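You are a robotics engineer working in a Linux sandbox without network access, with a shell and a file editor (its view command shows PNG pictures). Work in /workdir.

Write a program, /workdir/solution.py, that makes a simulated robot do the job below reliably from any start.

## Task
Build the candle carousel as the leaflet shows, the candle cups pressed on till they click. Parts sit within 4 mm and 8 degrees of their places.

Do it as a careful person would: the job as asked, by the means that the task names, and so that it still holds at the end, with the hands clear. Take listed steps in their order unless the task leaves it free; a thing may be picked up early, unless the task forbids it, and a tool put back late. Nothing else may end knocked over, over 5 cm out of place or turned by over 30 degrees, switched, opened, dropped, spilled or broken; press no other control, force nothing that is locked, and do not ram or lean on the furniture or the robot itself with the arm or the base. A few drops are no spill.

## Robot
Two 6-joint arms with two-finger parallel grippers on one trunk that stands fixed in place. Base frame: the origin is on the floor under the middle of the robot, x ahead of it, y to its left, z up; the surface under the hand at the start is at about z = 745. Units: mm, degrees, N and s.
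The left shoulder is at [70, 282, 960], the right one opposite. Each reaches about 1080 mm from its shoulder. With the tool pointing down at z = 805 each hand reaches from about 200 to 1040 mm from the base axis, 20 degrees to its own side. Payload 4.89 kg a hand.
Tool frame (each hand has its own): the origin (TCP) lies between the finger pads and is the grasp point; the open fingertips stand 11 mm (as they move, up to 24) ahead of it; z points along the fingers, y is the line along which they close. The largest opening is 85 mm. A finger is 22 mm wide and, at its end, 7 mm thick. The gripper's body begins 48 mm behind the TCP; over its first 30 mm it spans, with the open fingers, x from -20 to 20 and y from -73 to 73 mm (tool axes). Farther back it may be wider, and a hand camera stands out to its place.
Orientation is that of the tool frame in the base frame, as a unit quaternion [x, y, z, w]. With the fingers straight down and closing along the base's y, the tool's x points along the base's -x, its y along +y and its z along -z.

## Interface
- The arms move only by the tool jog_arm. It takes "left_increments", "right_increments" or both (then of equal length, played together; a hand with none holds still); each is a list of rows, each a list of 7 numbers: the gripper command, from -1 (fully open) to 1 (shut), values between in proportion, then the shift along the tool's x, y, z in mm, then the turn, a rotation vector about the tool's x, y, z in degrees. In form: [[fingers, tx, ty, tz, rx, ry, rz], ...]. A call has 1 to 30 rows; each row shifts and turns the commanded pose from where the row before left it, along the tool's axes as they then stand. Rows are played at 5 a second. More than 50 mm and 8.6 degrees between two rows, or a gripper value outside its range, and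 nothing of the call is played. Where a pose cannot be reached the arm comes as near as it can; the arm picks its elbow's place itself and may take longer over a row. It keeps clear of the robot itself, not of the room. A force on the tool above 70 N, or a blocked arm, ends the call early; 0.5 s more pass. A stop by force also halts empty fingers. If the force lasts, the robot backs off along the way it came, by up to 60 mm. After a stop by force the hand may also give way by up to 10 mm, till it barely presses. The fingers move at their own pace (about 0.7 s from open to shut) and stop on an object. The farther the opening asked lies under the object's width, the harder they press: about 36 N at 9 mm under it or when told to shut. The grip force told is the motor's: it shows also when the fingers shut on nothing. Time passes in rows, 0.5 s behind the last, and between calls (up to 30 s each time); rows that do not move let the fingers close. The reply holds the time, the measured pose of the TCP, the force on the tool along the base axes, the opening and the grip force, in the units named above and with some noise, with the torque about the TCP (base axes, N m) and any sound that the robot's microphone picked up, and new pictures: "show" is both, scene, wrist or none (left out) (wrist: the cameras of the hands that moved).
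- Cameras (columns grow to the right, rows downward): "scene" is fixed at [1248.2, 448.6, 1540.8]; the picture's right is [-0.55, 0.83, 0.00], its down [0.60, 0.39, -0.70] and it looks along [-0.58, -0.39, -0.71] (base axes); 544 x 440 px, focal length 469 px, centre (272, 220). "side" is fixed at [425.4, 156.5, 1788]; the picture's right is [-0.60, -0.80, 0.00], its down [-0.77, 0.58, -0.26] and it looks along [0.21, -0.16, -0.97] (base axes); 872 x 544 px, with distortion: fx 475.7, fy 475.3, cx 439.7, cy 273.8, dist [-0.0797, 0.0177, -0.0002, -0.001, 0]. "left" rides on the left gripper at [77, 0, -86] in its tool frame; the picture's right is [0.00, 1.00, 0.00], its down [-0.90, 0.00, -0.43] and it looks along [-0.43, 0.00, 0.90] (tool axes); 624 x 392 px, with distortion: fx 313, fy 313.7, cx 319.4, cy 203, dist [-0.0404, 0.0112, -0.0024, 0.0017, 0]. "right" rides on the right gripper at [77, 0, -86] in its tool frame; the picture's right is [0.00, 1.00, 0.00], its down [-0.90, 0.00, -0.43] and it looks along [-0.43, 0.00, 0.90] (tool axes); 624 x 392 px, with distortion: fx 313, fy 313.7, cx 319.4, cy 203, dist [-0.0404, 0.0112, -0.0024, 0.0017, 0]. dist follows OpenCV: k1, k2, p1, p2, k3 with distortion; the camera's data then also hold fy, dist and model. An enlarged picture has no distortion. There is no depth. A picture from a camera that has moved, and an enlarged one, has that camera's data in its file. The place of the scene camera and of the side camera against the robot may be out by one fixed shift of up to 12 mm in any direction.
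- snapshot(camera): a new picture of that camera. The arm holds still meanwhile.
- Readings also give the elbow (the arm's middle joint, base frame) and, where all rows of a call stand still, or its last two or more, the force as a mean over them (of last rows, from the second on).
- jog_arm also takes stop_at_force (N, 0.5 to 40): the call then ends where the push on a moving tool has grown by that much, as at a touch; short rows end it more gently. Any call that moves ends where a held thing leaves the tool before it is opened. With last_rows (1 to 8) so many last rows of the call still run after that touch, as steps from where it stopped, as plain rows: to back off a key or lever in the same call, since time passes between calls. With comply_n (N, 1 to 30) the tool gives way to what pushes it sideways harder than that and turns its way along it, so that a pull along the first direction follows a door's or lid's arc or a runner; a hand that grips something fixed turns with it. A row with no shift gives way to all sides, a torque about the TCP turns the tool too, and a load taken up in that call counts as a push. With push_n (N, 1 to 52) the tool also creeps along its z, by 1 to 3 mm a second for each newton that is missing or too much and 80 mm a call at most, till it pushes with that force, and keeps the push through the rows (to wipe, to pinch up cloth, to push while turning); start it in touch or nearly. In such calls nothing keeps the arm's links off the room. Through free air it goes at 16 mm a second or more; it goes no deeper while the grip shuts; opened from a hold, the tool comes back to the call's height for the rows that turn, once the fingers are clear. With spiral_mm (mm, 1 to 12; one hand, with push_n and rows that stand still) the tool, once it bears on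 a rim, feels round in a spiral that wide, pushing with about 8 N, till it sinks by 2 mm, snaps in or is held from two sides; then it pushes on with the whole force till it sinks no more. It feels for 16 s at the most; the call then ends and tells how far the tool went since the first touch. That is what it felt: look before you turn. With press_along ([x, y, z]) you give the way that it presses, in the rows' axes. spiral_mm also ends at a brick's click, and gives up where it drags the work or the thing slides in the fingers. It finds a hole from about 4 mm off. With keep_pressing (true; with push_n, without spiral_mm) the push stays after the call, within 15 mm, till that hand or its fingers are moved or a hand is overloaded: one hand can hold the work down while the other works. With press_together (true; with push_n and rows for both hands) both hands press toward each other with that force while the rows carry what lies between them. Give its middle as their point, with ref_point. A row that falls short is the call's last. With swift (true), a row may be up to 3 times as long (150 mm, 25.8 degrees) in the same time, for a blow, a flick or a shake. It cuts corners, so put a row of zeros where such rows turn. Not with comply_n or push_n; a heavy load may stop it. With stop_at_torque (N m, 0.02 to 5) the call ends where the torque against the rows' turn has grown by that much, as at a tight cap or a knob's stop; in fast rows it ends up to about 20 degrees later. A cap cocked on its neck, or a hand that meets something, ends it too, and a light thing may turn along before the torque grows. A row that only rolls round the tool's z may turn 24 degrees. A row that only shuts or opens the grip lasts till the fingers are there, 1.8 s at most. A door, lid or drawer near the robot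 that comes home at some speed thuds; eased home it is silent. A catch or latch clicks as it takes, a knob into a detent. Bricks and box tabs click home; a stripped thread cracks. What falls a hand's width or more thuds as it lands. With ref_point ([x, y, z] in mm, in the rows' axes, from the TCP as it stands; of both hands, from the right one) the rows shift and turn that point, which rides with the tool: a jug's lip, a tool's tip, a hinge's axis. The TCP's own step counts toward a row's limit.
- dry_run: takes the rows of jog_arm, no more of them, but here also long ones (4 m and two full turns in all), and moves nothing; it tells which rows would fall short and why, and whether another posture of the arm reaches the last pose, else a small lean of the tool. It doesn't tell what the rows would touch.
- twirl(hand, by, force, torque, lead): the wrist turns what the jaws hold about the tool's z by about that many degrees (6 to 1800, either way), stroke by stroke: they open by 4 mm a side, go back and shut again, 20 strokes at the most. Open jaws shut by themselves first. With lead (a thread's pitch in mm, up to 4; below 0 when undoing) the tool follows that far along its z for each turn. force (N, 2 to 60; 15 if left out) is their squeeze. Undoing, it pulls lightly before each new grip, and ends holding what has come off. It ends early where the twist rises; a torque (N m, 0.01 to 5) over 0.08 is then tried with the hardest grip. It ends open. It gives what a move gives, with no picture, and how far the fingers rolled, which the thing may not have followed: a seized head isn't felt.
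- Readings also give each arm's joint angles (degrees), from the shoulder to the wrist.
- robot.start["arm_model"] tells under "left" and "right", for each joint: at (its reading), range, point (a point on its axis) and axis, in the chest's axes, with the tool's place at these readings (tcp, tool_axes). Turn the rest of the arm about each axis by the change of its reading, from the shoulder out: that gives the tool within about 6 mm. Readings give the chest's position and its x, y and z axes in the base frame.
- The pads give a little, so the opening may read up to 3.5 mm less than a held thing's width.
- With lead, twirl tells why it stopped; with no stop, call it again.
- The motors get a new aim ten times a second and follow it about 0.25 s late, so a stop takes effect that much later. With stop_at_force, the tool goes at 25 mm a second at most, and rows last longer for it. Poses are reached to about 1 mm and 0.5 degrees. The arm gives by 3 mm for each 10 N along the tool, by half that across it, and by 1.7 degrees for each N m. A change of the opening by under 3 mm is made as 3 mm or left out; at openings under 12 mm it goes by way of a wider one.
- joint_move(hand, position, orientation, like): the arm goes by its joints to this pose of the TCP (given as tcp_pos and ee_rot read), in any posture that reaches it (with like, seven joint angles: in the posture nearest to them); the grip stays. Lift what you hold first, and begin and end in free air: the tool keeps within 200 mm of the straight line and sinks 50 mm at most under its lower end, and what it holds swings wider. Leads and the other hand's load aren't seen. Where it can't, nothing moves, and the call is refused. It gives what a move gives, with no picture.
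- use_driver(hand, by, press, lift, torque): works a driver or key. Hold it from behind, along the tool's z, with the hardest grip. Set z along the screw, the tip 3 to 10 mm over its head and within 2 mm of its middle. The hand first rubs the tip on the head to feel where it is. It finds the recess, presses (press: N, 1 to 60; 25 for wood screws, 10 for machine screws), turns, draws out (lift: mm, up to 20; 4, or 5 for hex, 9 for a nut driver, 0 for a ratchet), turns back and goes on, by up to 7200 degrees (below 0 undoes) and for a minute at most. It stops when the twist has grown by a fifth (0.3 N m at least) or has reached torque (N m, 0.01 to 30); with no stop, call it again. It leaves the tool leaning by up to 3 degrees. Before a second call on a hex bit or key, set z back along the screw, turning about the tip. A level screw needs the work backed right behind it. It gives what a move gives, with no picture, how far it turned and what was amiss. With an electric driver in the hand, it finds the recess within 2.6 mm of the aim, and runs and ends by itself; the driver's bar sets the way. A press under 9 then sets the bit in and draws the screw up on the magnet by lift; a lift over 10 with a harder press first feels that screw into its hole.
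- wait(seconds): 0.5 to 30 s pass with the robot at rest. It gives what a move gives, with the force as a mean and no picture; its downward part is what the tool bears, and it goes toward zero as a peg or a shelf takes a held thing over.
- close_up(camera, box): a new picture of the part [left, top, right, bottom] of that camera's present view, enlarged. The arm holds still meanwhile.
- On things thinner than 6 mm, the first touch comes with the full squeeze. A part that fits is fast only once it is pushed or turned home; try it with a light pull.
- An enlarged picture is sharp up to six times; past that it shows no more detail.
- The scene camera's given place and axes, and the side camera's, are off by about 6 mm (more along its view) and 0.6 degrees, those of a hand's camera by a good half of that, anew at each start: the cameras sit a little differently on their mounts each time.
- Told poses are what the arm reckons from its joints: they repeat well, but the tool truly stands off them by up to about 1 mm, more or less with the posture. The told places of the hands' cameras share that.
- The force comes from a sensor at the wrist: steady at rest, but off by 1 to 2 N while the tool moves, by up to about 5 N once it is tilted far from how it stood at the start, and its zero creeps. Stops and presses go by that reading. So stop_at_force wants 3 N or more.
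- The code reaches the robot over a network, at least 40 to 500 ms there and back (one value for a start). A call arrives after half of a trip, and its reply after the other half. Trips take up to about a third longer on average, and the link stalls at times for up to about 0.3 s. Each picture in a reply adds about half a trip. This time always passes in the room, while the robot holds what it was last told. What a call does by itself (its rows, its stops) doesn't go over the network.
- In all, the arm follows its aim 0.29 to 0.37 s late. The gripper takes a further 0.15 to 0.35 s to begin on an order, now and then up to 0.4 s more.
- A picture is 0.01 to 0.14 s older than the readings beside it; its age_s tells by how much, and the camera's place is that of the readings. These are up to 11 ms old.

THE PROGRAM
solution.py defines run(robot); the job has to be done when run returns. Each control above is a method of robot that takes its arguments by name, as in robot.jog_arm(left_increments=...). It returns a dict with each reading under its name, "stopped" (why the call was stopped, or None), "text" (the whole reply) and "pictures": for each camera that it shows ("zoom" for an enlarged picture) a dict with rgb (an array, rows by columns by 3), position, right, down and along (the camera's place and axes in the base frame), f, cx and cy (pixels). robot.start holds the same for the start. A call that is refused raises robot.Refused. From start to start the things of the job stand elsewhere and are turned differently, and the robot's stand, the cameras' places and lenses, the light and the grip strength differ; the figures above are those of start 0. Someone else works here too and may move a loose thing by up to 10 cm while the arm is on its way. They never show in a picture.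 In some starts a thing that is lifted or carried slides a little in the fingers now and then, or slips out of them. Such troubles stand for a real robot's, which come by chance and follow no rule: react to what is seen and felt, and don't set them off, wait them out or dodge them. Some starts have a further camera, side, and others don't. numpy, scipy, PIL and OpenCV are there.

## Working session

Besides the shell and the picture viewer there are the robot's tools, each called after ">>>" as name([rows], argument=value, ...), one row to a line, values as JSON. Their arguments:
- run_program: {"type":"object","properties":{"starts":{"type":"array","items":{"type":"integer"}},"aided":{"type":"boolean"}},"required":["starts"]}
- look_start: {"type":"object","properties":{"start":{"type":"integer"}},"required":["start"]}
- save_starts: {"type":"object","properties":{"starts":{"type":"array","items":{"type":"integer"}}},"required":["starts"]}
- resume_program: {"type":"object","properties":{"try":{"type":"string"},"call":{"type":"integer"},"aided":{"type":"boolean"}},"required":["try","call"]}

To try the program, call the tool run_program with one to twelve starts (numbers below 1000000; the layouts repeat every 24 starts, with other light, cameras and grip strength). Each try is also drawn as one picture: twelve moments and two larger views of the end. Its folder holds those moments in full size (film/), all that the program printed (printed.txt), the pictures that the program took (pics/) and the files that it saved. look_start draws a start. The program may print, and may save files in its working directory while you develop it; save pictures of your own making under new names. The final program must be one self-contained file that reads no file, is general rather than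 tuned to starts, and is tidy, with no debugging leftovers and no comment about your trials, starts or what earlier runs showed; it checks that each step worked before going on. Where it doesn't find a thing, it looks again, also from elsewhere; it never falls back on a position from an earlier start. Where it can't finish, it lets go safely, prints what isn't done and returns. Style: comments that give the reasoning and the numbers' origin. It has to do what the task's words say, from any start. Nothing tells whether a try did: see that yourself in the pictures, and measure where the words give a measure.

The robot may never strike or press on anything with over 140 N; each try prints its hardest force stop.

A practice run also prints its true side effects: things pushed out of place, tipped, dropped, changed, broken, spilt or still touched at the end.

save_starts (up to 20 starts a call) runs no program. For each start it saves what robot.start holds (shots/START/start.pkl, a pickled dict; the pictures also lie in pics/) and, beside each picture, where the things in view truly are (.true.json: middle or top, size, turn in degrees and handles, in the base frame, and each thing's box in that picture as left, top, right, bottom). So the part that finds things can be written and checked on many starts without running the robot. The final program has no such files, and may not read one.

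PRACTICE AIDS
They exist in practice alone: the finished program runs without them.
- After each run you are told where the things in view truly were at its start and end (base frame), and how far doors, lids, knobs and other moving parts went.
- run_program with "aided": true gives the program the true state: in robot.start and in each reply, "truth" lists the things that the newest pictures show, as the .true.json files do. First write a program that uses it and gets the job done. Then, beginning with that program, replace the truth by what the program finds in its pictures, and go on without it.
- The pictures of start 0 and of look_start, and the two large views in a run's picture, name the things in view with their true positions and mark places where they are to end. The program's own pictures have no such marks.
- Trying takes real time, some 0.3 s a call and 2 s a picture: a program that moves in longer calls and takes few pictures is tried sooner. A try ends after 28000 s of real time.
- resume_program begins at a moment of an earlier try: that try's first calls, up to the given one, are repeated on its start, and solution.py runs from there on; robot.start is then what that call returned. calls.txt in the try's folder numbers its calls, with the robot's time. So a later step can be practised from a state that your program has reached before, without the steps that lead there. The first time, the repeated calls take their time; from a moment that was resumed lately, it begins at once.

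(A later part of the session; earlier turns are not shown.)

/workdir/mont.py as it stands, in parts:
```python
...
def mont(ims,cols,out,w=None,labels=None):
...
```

View /workdir/tmp/m1.png

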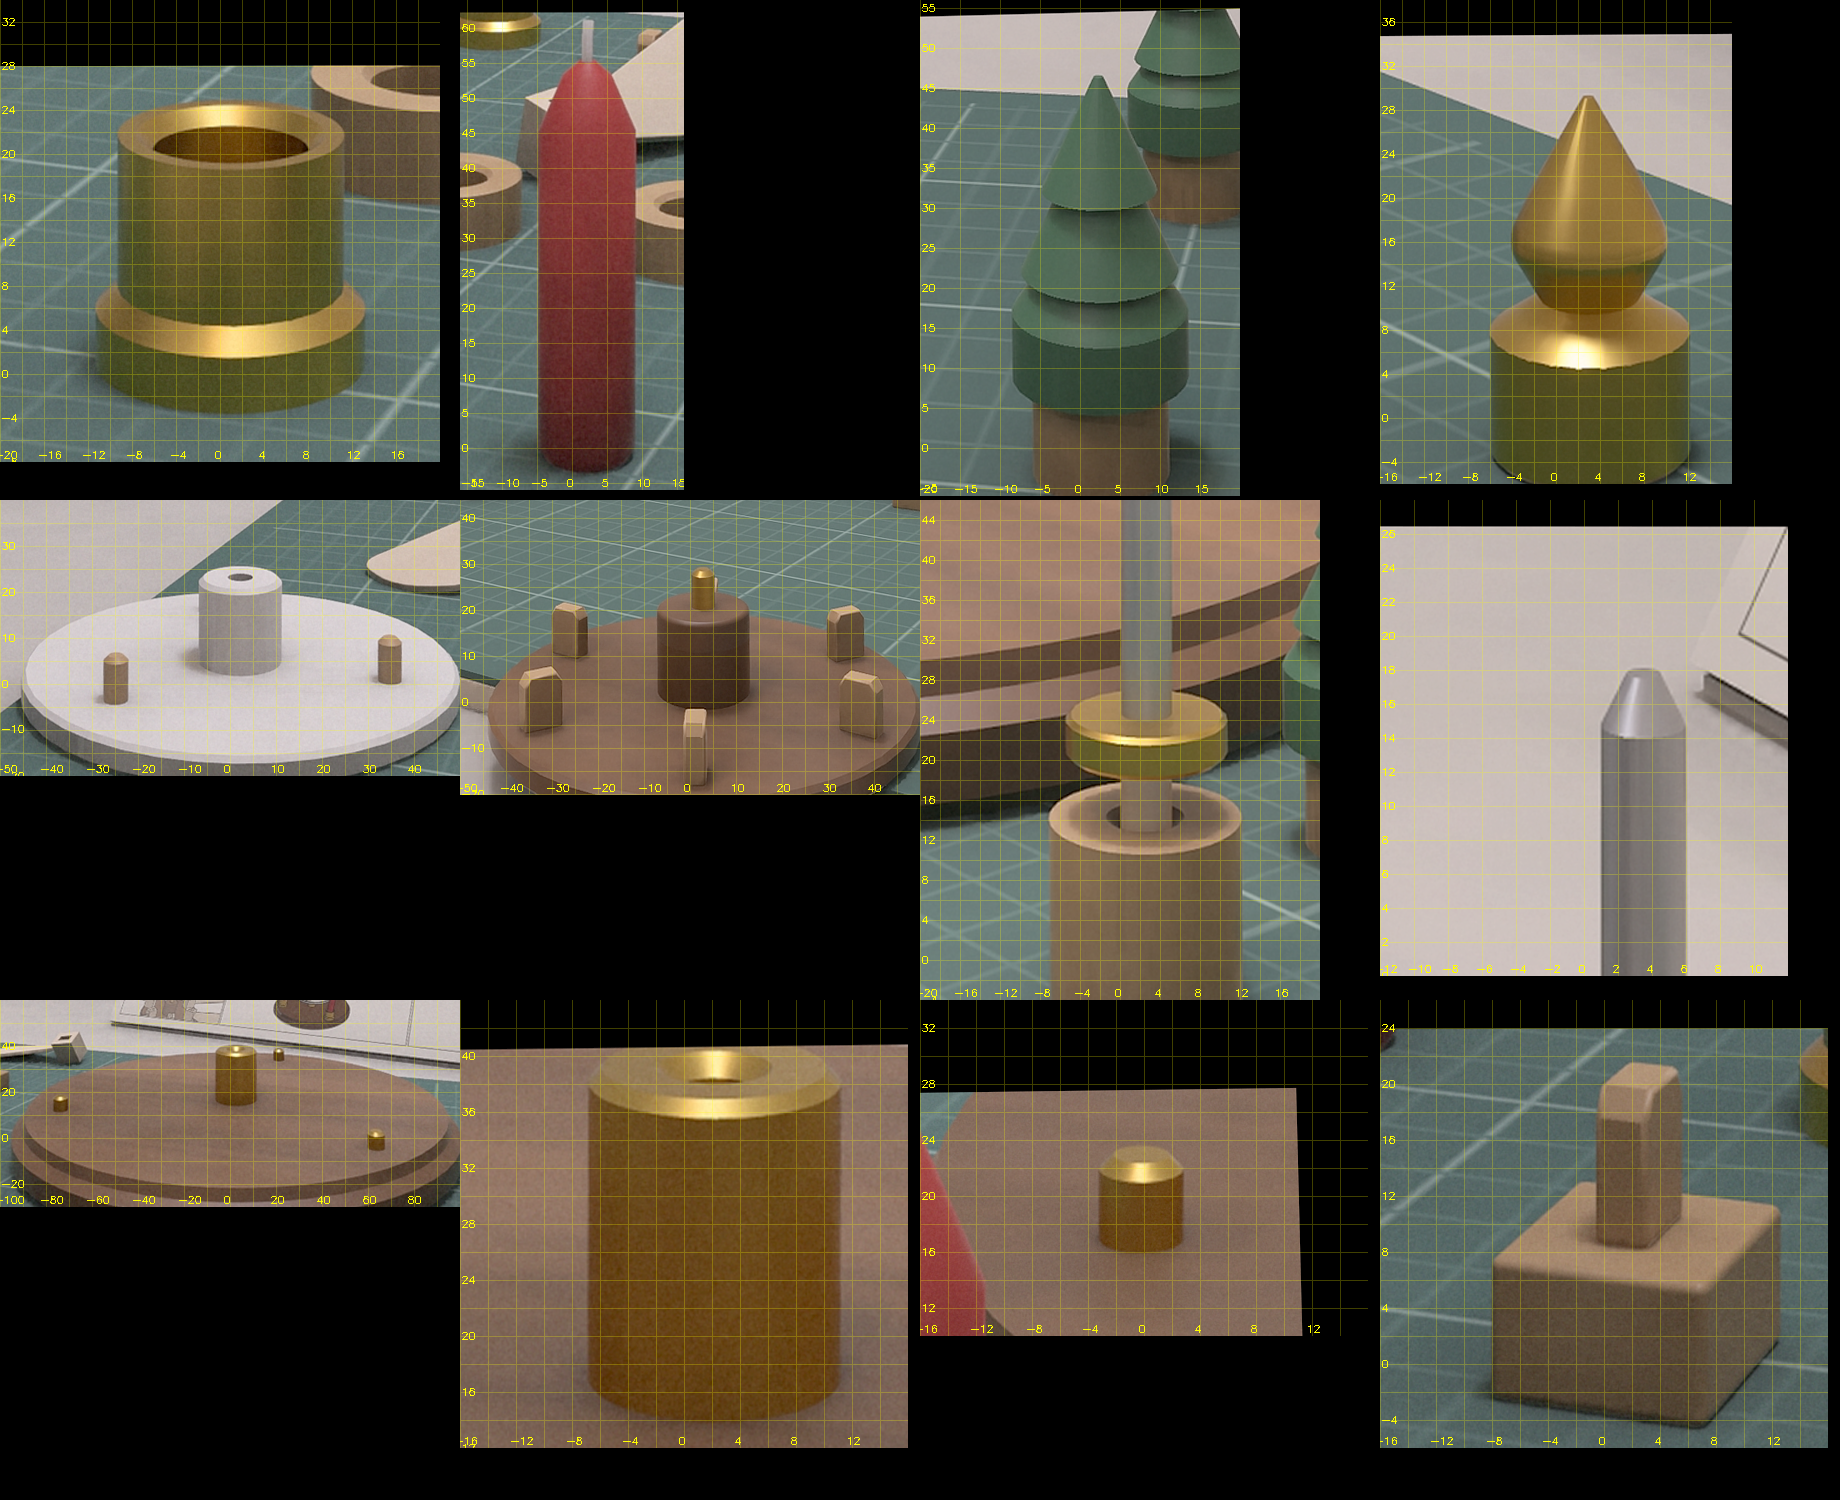

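```bash
cd /workdir && ls && cat src/a_base.py && cat dev/kin.py && cat dev/testkin.py
```

```text
dev
meas.py
mont.py
pics
runs
shots
solution.py
src
start0
tab.py
tmp
import itertools

import cv2
import numpy as np
from scipy.spatial import ConvexHull
from scipy.spatial.transform import Rotation

X, Y, Z = np.eye(3)


# ---------------------------------------------------------------------------------------------
# Poses: 4 x 4 matrices, in mm. Angles are in degrees unless a comment says otherwise.
# ---------------------------------------------------------------------------------------------

def norm(v):
    return np.sqrt(np.sum(np.square(v), -1))


def unit(v):
    v = np.asarray(v, float)
    return v / np.maximum(norm(v), 1e-9)[..., None]


def pose(rot=np.eye(3), at=(0, 0, 0)):
    t = np.eye(4)
    t[:3, :3], t[:3, 3] = rot, at
    return t


def shift(v):
    return pose(at=v)


def turn(axis, angle):
    """The pose that turns about an axis through the origin."""
    return pose(cv2.Rodrigues(unit(axis) * np.radians(angle))[0])


def inv(t):
    return pose(t[:3, :3].T, -t[:3, :3].T @ t[:3, 3])


def move(t, points):
    return np.asarray(points, float) @ t[:3, :3].T + t[:3, 3]


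def turn_about(point, axis, angle):
    return shift(point) @ turn(axis, angle) @ shift(-np.asarray(point, float))


def rotvec(rot):
    """Rotation vector, in radians."""
    return Rotation.from_matrix(rot[..., :3, :3]).as_rotvec()


def angle_between(a, b):
    return np.degrees(np.arccos(np.clip(np.sum(unit(a) * unit(b), -1), -1, 1)))


def swing(a, b):
    """The smallest turn that takes direction a to direction b."""
    axis = np.cross(a, b)
    if norm(axis) < 1e-9:
        axis = np.cross(a, X if abs(unit(a)[0]) < 0.9 else Y)
    return turn(axis, angle_between(a, b))


def heading(v):
    return np.degrees(np.arctan2(v[..., 1], v[..., 0]))


def wrap(angle, period=360.0):
    return (angle + period / 2) % period - period / 2


def ring(radius, angle, z=0.0):
    a = np.radians(angle)
    return np.stack(np.broadcast_arrays(radius * np.cos(a), radius * np.sin(a), z), -1).astype(float)


def skew(v):
    return np.cross(np.eye(3), v)


def nudged(t, step, pivot):
    """Pose t, shifted by step[:3] and turned by step[3:] (radians) about a pivot."""
    rot = cv2.Rodrigues(np.asarray(step[3:], float))[0]
    return pose(rot @ t[:3, :3], rot @ (t[:3, 3] - pivot) + pivot + step[:3])


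def offset(t, ref, point=(0, 0, 0)):
    """How far pose t stands off ref: the shift of one of its points, then the turn in radians."""
    return np.r_[move(t, point) - move(ref, point), rotvec(t[:3, :3] @ ref[:3, :3].T)]
class Kinematics:
    """One arm's joint angles for tool poses, in closed form, from the robot's own arm model.

    The arm swings about an upright axis; shoulder, elbow and first wrist joint work in one
    upright plane; the last two wrist axes cross in the wrist's centre. Only the posture that the
    arm starts in (elbow up, wrist not flipped) is used.
    """

    def __init__(self, model, chest):
        joints = [0, 1, 3, 4, 5, 6]
        self.at = np.array(model["at"])[joints]
        self.limits = np.array(model["range"])[joints]
        p = move(chest, np.array(model["point"])[joints])
        a = np.array(model["axis"])[joints] @ chest[:3, :3].T
        tool = chest @ pose(np.array(model["tool_axes"]).T, model["tcp"])
        wrist = p[5] + np.dot(p[4] - p[5], a[5]) * a[5]
        self.shoulder = np.array([p[0, 0], p[0, 1], p[1, 2]])
        self.hand = norm(tool[:3, 3] - wrist)
        self.aside = np.dot(wrist - p[0], a[1])
        self.upper = norm(np.cross(p[2] - p[1], a[1]))
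        self.fore = norm(np.cross(p[3] - p[2], a[1]))
        self.link = abs(np.dot(wrist - p[3], a[4]))
        self.signs = np.array([np.sign(a[0, 2]), 1, 1, 1, np.sign(np.dot(a[4], np.cross(a[1], Z))), 1])
        self.zero = np.zeros(6)
        self.zero = self.at - self.solve(tool[None])[0][0]

    def solve(self, tools):
        """Joint angles (nan where out of reach) and the places of elbow, wrist joint and wrist."""
        z, x = tools[:, :3, 2], tools[:, :3, 0]
        wrist = tools[:, :3, 3] - self.hand * z
        v = wrist - self.shoulder
        with np.errstate(invalid="ignore"):
            azimuth = heading(v) - np.degrees(np.arcsin(self.aside / norm(v[:, :2])))
            out, side = ring(1, azimuth), ring(1, azimuth + 90)
            link = unit(np.cross(z, side))
            joint = wrist - self.link * link
            r, h = np.sum((joint - self.shoulder) * out, 1), joint[:, 2] - self.shoulder[2]
            bend = np.arccos((r * r + h * h - self.upper ** 2 - self.fore ** 2) / (2 * self.upper * self.fore))
        lean = np.arctan2(r, h) - np.arctan2(self.fore * np.sin(bend), self.upper + self.fore * np.cos(bend))
        pitch = np.arctan2(link[:, 2], np.sum(link * out, 1))
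        yaw = np.arcsin(np.clip(np.sum(z * side, 1), -1, 1))
        roll = np.arctan2(np.sum(np.cross(link, x) * z, 1), -np.sum(link * x, 1))
        q = np.column_stack([azimuth, np.degrees([lean, bend, lean + bend + pitch, yaw, roll]).T])
        q = q * self.signs + self.zero
        q[:, 5] = wrap(q[:, 5])
        elbow = self.shoulder + self.upper * (np.sin(lean)[:, None] * out + np.cos(lean)[:, None] * Z)
        return q, elbow, joint, wrist
exec(open('src/a_base.py').read());exec(open('dev/kin.py').read())
import pickle
for s in (0,6):
    st=pickle.load(open(f'shots/{s}/start.pkl','rb'))
    chest=pose(np.array(st['chest axes']).T,st['chest position'])
    for h in('left','right'):
        m=st['arm_model'][h];k=Kinematics(m,chest);print(h,k.shoulder,k.hand,k.aside,k.upper,k.fore,k.link,k.signs,k.zero.round(2))
        rng=np.random.default_rng(0)
        for t in range(3):
            dq=rng.uniform(-25,25,7);dq[2]=0;dq[6]*=5
            T=np.eye(4)
            for j in range(7):
                if j!=2:T=T@turn_about(m['point'][j],m['axis'][j],dq[j])
            T=chest@T@pose(np.array(m['tool_axes']).T,m['tcp'])
            print((k.solve(T[None])[0][0]-np.delete(np.array(m['at'])+dq,2)).round(2))
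```

```bash
cd /workdir && cat dev/explib.py && cat dev/util.py && cat meas.py && cat mont.py && cat tab.py && python3 tab.py 0
```

```text
import numpy as np, cv2, pickle
from scipy.spatial.transform import Rotation as Rot
def unit(v):
    v=np.asarray(v,float); return v/np.linalg.norm(v)
def T_(R,p):
    T=np.eye(4);T[:3,:3]=R;T[:3,3]=p;return T
def rz(a): return Rot.from_euler('z',a,degrees=True).as_matrix()
def ry(a): return Rot.from_euler('y',a,degrees=True).as_matrix()
def rx(a): return Rot.from_euler('x',a,degrees=True).as_matrix()
DOWN=np.diag([-1.,1,-1])
CAMP=np.array([77.,0,-86]);CAMA=unit([-0.4312,0,0.9023])
class X:
    def __init__(s,robot):
        s.r=robot;s.last=robot.start;s.g={'left':-1,'right':-1};s.log=[]
    def pose(s,h):
        return T_(Rot.from_quat(s.last[h+'_ee_rot']).as_matrix(),s.last[h+'_tcp_pos'])
    def rows(s,A,B,g,step=30,ang=7):
        d=np.linalg.norm(B[:3,3]-A[:3,3]);rv=Rot.from_matrix(A[:3,:3].T@B[:3,:3]).as_rotvec(degrees=True)
        n=int(max(1,np.ceil(d/step),np.ceil(np.linalg.norm(rv)/ang)));out=[]
        for i in range(n):
            R=A[:3,:3]@Rot.from_rotvec(rv*i/n,degrees=True).as_matrix()
            out.append([g,*(R.T@(B[:3,3]-A[:3,3])/n),*(rv/n)])
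        return [[float(x) for x in r] for r in out]
    def jog(s,h,rows,**k):
        s.last=s.r.jog_arm(**{h+'_increments':rows},**k);s.g[h]=rows[-1][0];return s.last
    def move(s,h,T,g=None,step=30,ang=7,**k):
        g=s.g[h] if g is None else g
        rows=s.rows(s.pose(h),T,g,step,ang)
        for i in range(0,len(rows),30):
            s.jog(h,rows[i:i+30],**k)
            if s.last['stopped']: print('stopped',s.last['stopped']);break
        return s.last
    def err(s,h,T):
        P=s.pose(h);return (P[:3,3]-T[:3,3]).round(2),Rot.from_matrix(P[:3,:3]@T[:3,:3].T).as_rotvec(degrees=True).round(2)
    def lookpose(s,p,R,dist):
        return T_(R,np.asarray(p)-R@(CAMP+CAMA*dist))
    def zoom(s,h,p,half,tag=''):
        T=s.pose(h);q=T[:3,:3].T@(np.asarray(p)-T[:3,3])-CAMP
        z=q@CAMA;dn=np.cross(CAMA,[0,1,0]);u=319.4+313*q[1]/z;v=203+313*(q@dn)/z;r=313*half/z
        box=[max(0,u-r*1.6),max(0,v-r),min(624,u+r*1.6),min(392,v+r)]
        o=s.r.close_up(camera=h,box=[int(round(b)) for b in box])
        s.log.append(dict(tag=tag,hand=h,T=T,pic=o['pictures']['zoom'],w=s.last[h+'_grip_width'],truth=o.get('truth')));return o
    def snap(s,h,tag=''):
        o=s.r.snapshot(camera=h)
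        s.log.append(dict(tag=tag,hand=h,T=s.pose(h) if h in('left','right') else None,pic=o['pictures'][h],w=s.last.get(h+'_grip_width'),truth=o.get('truth')));return o
    def save(s):
        pickle.dump(s.log,open('log.pkl','wb'))
import json,glob,pickle,numpy as np
def truth(s):
    th={}
    for f in glob.glob(f'/workdir/shots/{s%24}/pics/*.true.json'):
        for t in json.load(open(f))['things']: th[(t['name'],tuple(t['centre']))]=t
    return list(th.values())
def matframe(s):
    sp=[t for t in truth(s) if t['name']=='spindle'][0]
    a=np.radians(sp['yaw']+90);R=np.array([[np.cos(a),-np.sin(a),0],[np.sin(a),np.cos(a),0],[0,0,1]])
    T=np.eye(4);T[:3,:3]=R;T[:3,3]=np.array([*sp['centre'][:2],754])-R@[-24,-134,0]
    return T
import numpy as np,cv2,pickle
from mont import mont
def proj(p,P):
    d=np.asarray(P,float)-p['position'];z=d@p['along'];x=d@p['right']/z;y=d@p['down']/z
    if 'dist' in p and p['dist'] is not None:
        k1,k2,p1,p2,k3=p['dist'];r2=x*x+y*y;s=1+k1*r2+k2*r2*r2+k3*r2**3
        x,y=x*s+2*p1*x*y+p2*(r2+2*x*x),y*s+p1*(r2+2*y*y)+2*p2*x*y
    return np.stack([p['cx']+p['f']*x,p['cy']+p.get('fy',p['f'])*y],-1)
def rect(p,o,u,v,ur,vr,s,grid=10,gain=1,gamma=1):
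    a=np.arange(ur[0],ur[1],1/s);b=np.arange(vr[1],vr[0],-1/s)
    P=np.asarray(o,float)+a[None,:,None]*np.asarray(u,float)+b[:,None,None]*np.asarray(v,float)
    m=proj(p,P).astype(np.float32)
    im=cv2.remap(p['rgb'][...,::-1].copy(),m[...,0],m[...,1],cv2.INTER_CUBIC)
    im=np.clip(255*(im/255.*gain)**gamma,0,255).astype(np.uint8)
    ov=im.copy()
    if grid:
        for g in np.arange(np.ceil(ur[0]/grid)*grid,ur[1],grid):
            x=int(round((g-ur[0])*s));cv2.line(ov,(x,0),(x,im.shape[0]),(0,255,255),1)
        for g in np.arange(np.ceil(vr[0]/grid)*grid,vr[1],grid):
            y=int(round((vr[1]-g)*s));cv2.line(ov,(0,y),(im.shape[1],y),(0,255,255),1)
        im=cv2.addWeighted(im,.75,ov,.25,0)
        k=1 if grid*s>=34 else 2
        for g in np.arange(np.ceil(ur[0]/grid/k)*grid*k,ur[1],grid*k): cv2.putText(im,f'{g:g}',(int((g-ur[0])*s)-6,im.shape[0]-4),0,.35,(0,255,255),1)
        for g in np.arange(np.ceil(vr[0]/grid/k)*grid*k,vr[1],grid*k): cv2.putText(im,f'{g:g}',(1,int((vr[1]-g)*s)+3),0,.35,(0,255,255),1)
    return im
import sys,cv2,numpy as np
def mont(ims,cols,out,w=None,labels=None):
    ims=[cv2.imread(i) if isinstance(i,str) else i for i in ims]
    if w: ims=[cv2.resize(i,(w,int(i.shape[0]*w/i.shape[1])),interpolation=cv2.INTER_AREA if w<i.shape[1] else cv2.INTER_CUBIC) for i in ims]
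    H=max(i.shape[0] for i in ims);W=max(i.shape[1] for i in ims)
    rows=(len(ims)+cols-1)//cols
    o=np.zeros((rows*H,cols*W,3),np.uint8)
    for k,i in enumerate(ims):
        r,c=divmod(k,cols);o[r*H:r*H+i.shape[0],c*W:c*W+i.shape[1]]=i
        if labels: cv2.putText(o,str(labels[k]),(c*W+3,r*H+14),0,0.5,(0,255,255),1)
    cv2.imwrite(out,o)
if __name__=='__main__':
    out,cols,w=sys.argv[1],int(sys.argv[2]),int(sys.argv[3])
    import os
    mont(sys.argv[4:],cols,out,w or None,[f.split('/')[1][:14]+' '+os.path.basename(f)[:-4] for f in sys.argv[4:]])
import json,glob,pickle,sys
for s in map(int,sys.argv[1:]):
    th={}
    for f in glob.glob(f'shots/{s}/pics/*.true.json'):
        d=json.load(open(f))
        for k in d:
            if k not in('time_s','things'): print('KEY',k)
        for t in d['things']:
            th[(t['name'],tuple(t['centre']))]=t
    st=pickle.load(open(f'shots/{s}/start.pkl','rb'))
    print('== start',s,st['left_tcp_pos'],st['right_tcp_pos'],st['chest position'],st['chest axes'],st['pictures']['left']['f'],st['pictures']['left']['rgb'].shape,st['pictures']['right']['f'])
    for k in sorted(th):
        t=th[k]; print('  ',t['name'],t['centre'],t['size'],t['yaw'],t['tilt'],{a:b for a,b in t.items() if a not in('name','centre','size','yaw','tilt','box','foot_top_z')})
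== start 0 [702.3, 330.2, 1046.2] [600.6, -230.1, 1077.5] [-0.1, -0.0, 960.0] [[1.0, 0.0, 0.0], [0.0, 1.0, 0.0], [0.0, 0.0, 1.0]] 313.0 (392, 624, 3) 313.0
   chime candle [674.0, 168.0, 782.0] [14.0, 14.0, 56.0] 9.0 0 {}
   chime candle [683.0, 40.0, 782.0] [14.0, 14.0, 56.0] -28.0 0 {}
   chime candle [900.0, 334.0, 782.0] [14.0, 14.0, 56.0] -55.0 0 {}
   fan hub [648.0, -320.0, 770.0] [92.0, 92.0, 32.0] 89.0 0 {}
   fan vane [818.0, 203.0, 765.0] [73.0, 30.0, 17.0] -25.0 14 {}
   fan vane [826.0, 338.0, 760.0] [73.0, 30.0, 17.0] 159.0 27 {}
   fan vane [864.0, -231.0, 771.0] [73.0, 30.0, 17.0] -2.0 3 {}
   fan vane [880.0, -301.0, 760.0] [73.0, 30.0, 17.0] -59.0 27 {}
   fan vane [904.0, 160.0, 760.0] [73.0, 30.0, 17.0] 88.0 27 {}
   fan vane [961.0, -178.0, 751.0] [73.0, 30.0, 17.0] -89.0 154 {}
   finial [886.0, -166.0, 770.0] [18.0, 18.0, 32.0] -107.0 0 {}
   fir tree [796.0, -387.0, 778.0] [22.0, 22.0, 49.0] -24.0 0 {}
   fir tree [811.0, -132.0, 778.0] [22.0, 22.0, 49.0] 150.0 0 {}
   fir tree [885.0, -389.0, 778.0] [22.0, 22.0, 49.0] 55.0 0 {}
   spindle [766.0, -144.0, 824.0] [16.0, 16.0, 140.0] -90.0 1 {}
   turntable [714.0, 368.0, 766.0] [94.0, 94.0, 24.0] 1.0 0 {}
```

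View /workdir/start0/pics/000_scene.png

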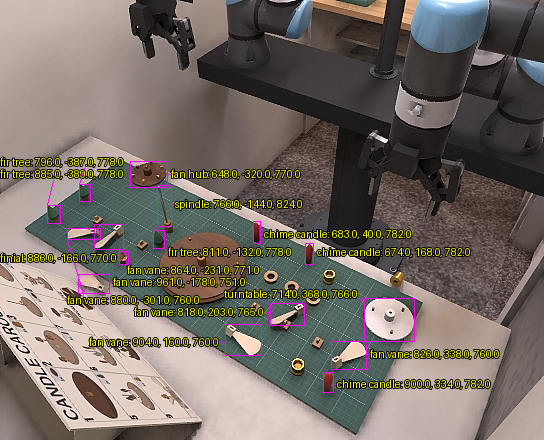

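```bash
cd /workdir && python3 dev/testkin.py; python3 -c "
import pickle
st=pickle.load(open('shots/0/start.pkl','rb'))
import pprint
pprint.pprint(st['arm_model'],width=200)
print(st['text'])
"; ls runs runs/004_start0/pics
```

```text
left [ 59.9 420.  960. ] 242.0806726536307 -133.9481825551916 424.9669991825804 391.959531523766 100.0359130269068 [-1.  1.  1.  1.  1.  1.] [-0.e+00 -0.e+00  1.e-02  1.e-02  9.e+01 -0.e+00]
[ 0.  0. -0. -0.  0. -0.]
[-0. -0.  0.  0.  0. -0.]
[-0. -0.  0.  0. -0. -0.]
right [  59.9 -420.   960. ] 242.0989802065231 134.0251288985202 425.0557374235786 392.0758799474613 100.00045398965722 [ 1.  1.  1.  1. -1.  1.] [-0.000e+00  0.000e+00 -1.000e-02 -1.000e-02  8.999e+01  1.168e+01]
[ -0.     0.     0.     0.    -0.   -53.32]
[ -0.    -0.     0.     0.     0.   233.21]
[ -0.    -0.     0.    -0.    -0.   235.84]
left [ 59.732 420.024 959.9  ] 242.0206387596496 -133.9560518037331 424.99634255487433 391.97211407466534 99.99679793856377 [-1.  1.  1.  1.  1.  1.] [ 2.e-02  0.e+00 -0.e+00 -0.e+00  9.e+01  0.e+00]
[ 0.  0. -0.  0.  0.  0.]
[-0.01  0.   -0.01 -0.    0.   -0.01]
[-0.01  0.   -0.01 -0.   -0.   -0.01]
right [  60.068 -419.976  959.9  ] 241.98799805278736 133.9797101314939 425.0175510305955 391.9692314576458 100.0114497492928 [ 1.  1.  1.  1. -1.  1.] [-3.000e-02 -0.000e+00 -1.000e-02 -0.000e+00  9.000e+01 -8.283e+01]
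[ 2.000e-02  1.000e-02  0.000e+00  1.000e-02  2.000e-02 -5.333e+01]
[-2.0000e-02 -0.0000e+00 -0.0000e+00  0.0000e+00  1.0000e-02  2.3323e+02]
[-3.0000e-02 -0.0000e+00  0.0000e+00 -0.0000e+00 -0.0000e+00  2.3587e+02]
{'left': {'at': [-3.94, 20.49, 0.0, 79.84, 100.38, 90.08, -3.95],
          'axis': [[0.0, 0.0, -1.0], [-0.0687, 0.9976, 0.0], [0.0, 0.0, 0.0], [-0.0687, 0.9976, 0.0], [0.0687, -0.9976, 0.0], [0.9976, 0.0687, 0.0008], [-0.0007, -0.0015, 1.0]],
          'point': [[60.0, 420.0, 0.0], [69.5, 282.3, 0.0], [69.5, 282.3, 0.0], [208.9, 423.2, 398.1], [593.6, 449.8, 327.8], [602.4, 323.1, 327.8], [702.2, 330.1, 227.9]],
          'range': [[-170.0, 170.0], [-95.0, 112.0], [0.0, 0.0], [2.0, 164.0], [-66.0, 273.0], [-170.0, 170.0], [-175.0, 175.0]],
          'slides': [False, False, False, False, False, False, False],
          'tcp': [702.3, 330.3, 85.8],
          'tool_axes': [[-1.0, 0.0002, -0.0007], [0.0002, 1.0, 0.0015], [0.0007, 0.0015, -1.0]]},
 'right': {'at': [5.82, 9.42, 0.0, 89.32, 98.74, 90.0, 5.84],
           'axis': [[0.0, 0.0, 1.0], [-0.1014, 0.9949, 0.0], [0.0, 0.0, 0.0], [-0.1014, 0.9949, 0.0], [0.1014, -0.9949, 0.0], [-0.9949, -0.1014, 0.0], [0.0, -0.0001, -1.0]],
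           'point': [[60.0, -420.0, 0.0], [46.0, -282.7, 0.0], [46.0, -282.7, 0.0], [128.5, -406.0, 419.3], [514.0, -366.7, 359.7], [501.1, -240.4, 359.7], [600.6, -230.2, 259.7]],
           'range': [[-170.0, 170.0], [-95.0, 112.0], [0.0, 0.0], [2.0, 164.0], [-66.0, 273.0], [-170.0, 170.0], [-175.0, 175.0]],
           'slides': [False, False, False, False, False, False, False],
           'tcp': [600.6, -230.2, 117.6],
           'tool_axes': [[-1.0, 0.0004, 0.0], [0.0004, 1.0, -0.0001], [0.0, -0.0001, -1.0]]}}
clock: 0.0
left_tcp_pos: [702.3, 330.2, 1046.2]
left_ee_rot: [0.0, 1.0, 0.001, 0.0]
left_force: [0.0, 0.0, 0.0]
left_ft_torque: [0.0, 0.0, 0.0]
left_grip_width: 85.1
left_grasp_force: 0.0
left_joint angles: [-3.9, 20.5, 0.0, 79.8, 100.4, 90.1, -4.0]
left_elbow: [208.9, 422.8, 1358.0]
right_tcp_pos: [600.6, -230.1, 1077.5]
right_ee_rot: [0.0, 1.0, 0.0, 0.0]
right_force: [0.0, 0.0, 0.0]
right_ft_torque: [0.0, 0.0, 0.0]
right_grip_width: 85.1
right_grasp_force: 0.1
right_joint angles: [5.8, 9.4, 0.0, 89.3, 98.7, 90.0, 5.8]
right_elbow: [129.0, -406.0, 1379.1]
chest position: [-0.1, -0.0, 960.0]
chest axes: [[1.0, 0.0, 0.0], [0.0, 1.0, 0.0], [0.0, 0.0, 1.0]]
runs:
002_start1
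004_start0
005_start0
006_start0
006_start1
006_start5
007_start0
008_start14
008_start48

runs/004_start0/pics:
000_left.json
000_left.png
000_right.json
000_right.png
000_scene.json
000_scene.png
000_side.json
000_side.png
001_zoom.json
001_zoom.png
002_zoom.json
002_zoom.png
003_zoom.json
003_zoom.png
004_zoom.json
004_zoom.png
005_zoom.json
005_zoom.png
006_zoom.json
006_zoom.png
007_zoom.json
007_zoom.png
008_zoom.json
008_zoom.png
```

```bash
cd /workdir && python3 - <<'E'
s=open('dev/kin.py').read()
s=s.replace("np.sign(np.dot(a[4], np.cross(a[1], Z))), 1])","np.sign(np.dot(a[4], np.cross(a[1], Z))),\n                               -np.sign(np.dot(a[5], tool[:3, 2]))])")
open('dev/kin.py','w').write(s)
E
python3 dev/testkin.py | grep -v left | head -20; python3 mont.py tmp/leaf.png 2 700 runs/004_start0/pics/00{1,2,3,4,5,6}_zoom.png
```

```text
[ 0.  0. -0. -0.  0. -0.]
[-0. -0.  0.  0.  0. -0.]
[-0. -0.  0.  0. -0. -0.]
right [  59.9 -420.   960. ] 242.0989802065231 134.0251288985202 425.0557374235786 392.0758799474613 100.00045398965722 [ 1.  1.  1.  1. -1. -1.] [-0.000e+00  0.000e+00 -1.000e-02 -1.000e-02  8.999e+01 -0.000e+00]
[-0.  0.  0.  0. -0. -0.]
[-0. -0.  0.  0.  0. -0.]
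[-0. -0.  0. -0. -0. -0.]
[ 0.  0. -0.  0.  0.  0.]
[-0.01  0.   -0.01 -0.    0.   -0.01]
[-0.01  0.   -0.01 -0.   -0.   -0.01]
right [  60.068 -419.976  959.9  ] 241.98799805278736 133.9797101314939 425.0175510305955 391.9692314576458 100.0114497492928 [ 1.  1.  1.  1. -1. -1.] [-3.e-02 -0.e+00 -1.e-02 -0.e+00  9.e+01 -1.e-02]
[0.02 0.01 0.   0.01 0.02 0.01]
[-0.02 -0.   -0.    0.    0.01 -0.02]
[-0.03 -0.    0.   -0.   -0.   -0.03]
```

View /workdir/tmp/leaf.png

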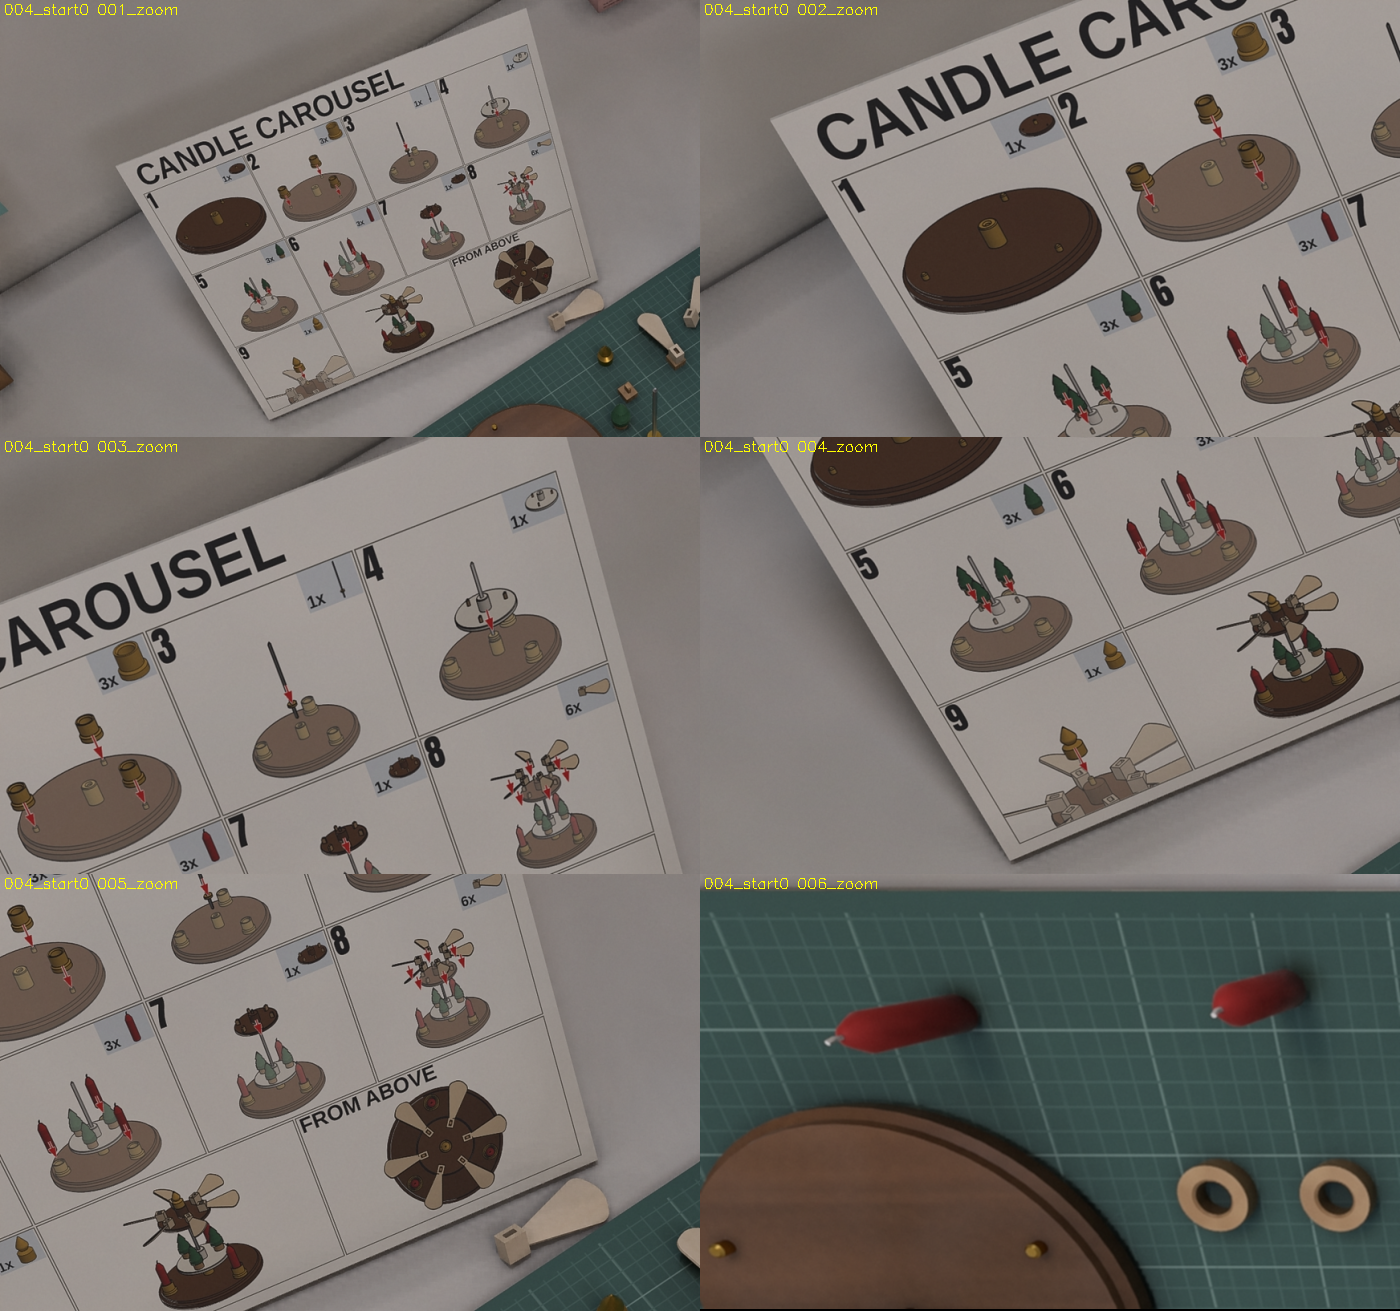

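```bash
cd /workdir && python3 - <<'E'
import pickle,numpy as np
from mont import mont
L=pickle.load(open('runs/008_start48/log.pkl','rb'))
p=L[3]['pic'];print({k:(v if k!='rgb' else v.shape) for k,v in p.items()})
print(L[3]['T'].round(4))
idx=[1,7,13,19,25,27,31,37,43,49,54,59,65,71,76,81,87,91]
mont([L[i]['pic']['rgb'][...,::-1].copy() for i in idx],4,'tmp/a.png',480,idx)
E
```

```text
{'position': array([646.8, 272.9, 963.8]), 'right': array([-0.8153,  0.579 ,  0.0016]), 'down': array([0.5   , 0.7027, 0.5062]), 'along': array([ 0.2919,  0.4136, -0.8624]), 'f': 1109.7, 'cx': 312.1, 'cy': 191.8, 'age_s': 0.039, 'rgb': (388, 624, 3)}
[[-5.777e-01 -8.149e-01  4.730e-02  6.956e+02]
 [-8.115e-01  5.796e-01  7.390e-02  3.410e+02]
 [-8.760e-02  4.300e-03 -9.961e-01  8.845e+02]
 [ 0.000e+00  0.000e+00  0.000e+00  1.000e+00]]
```

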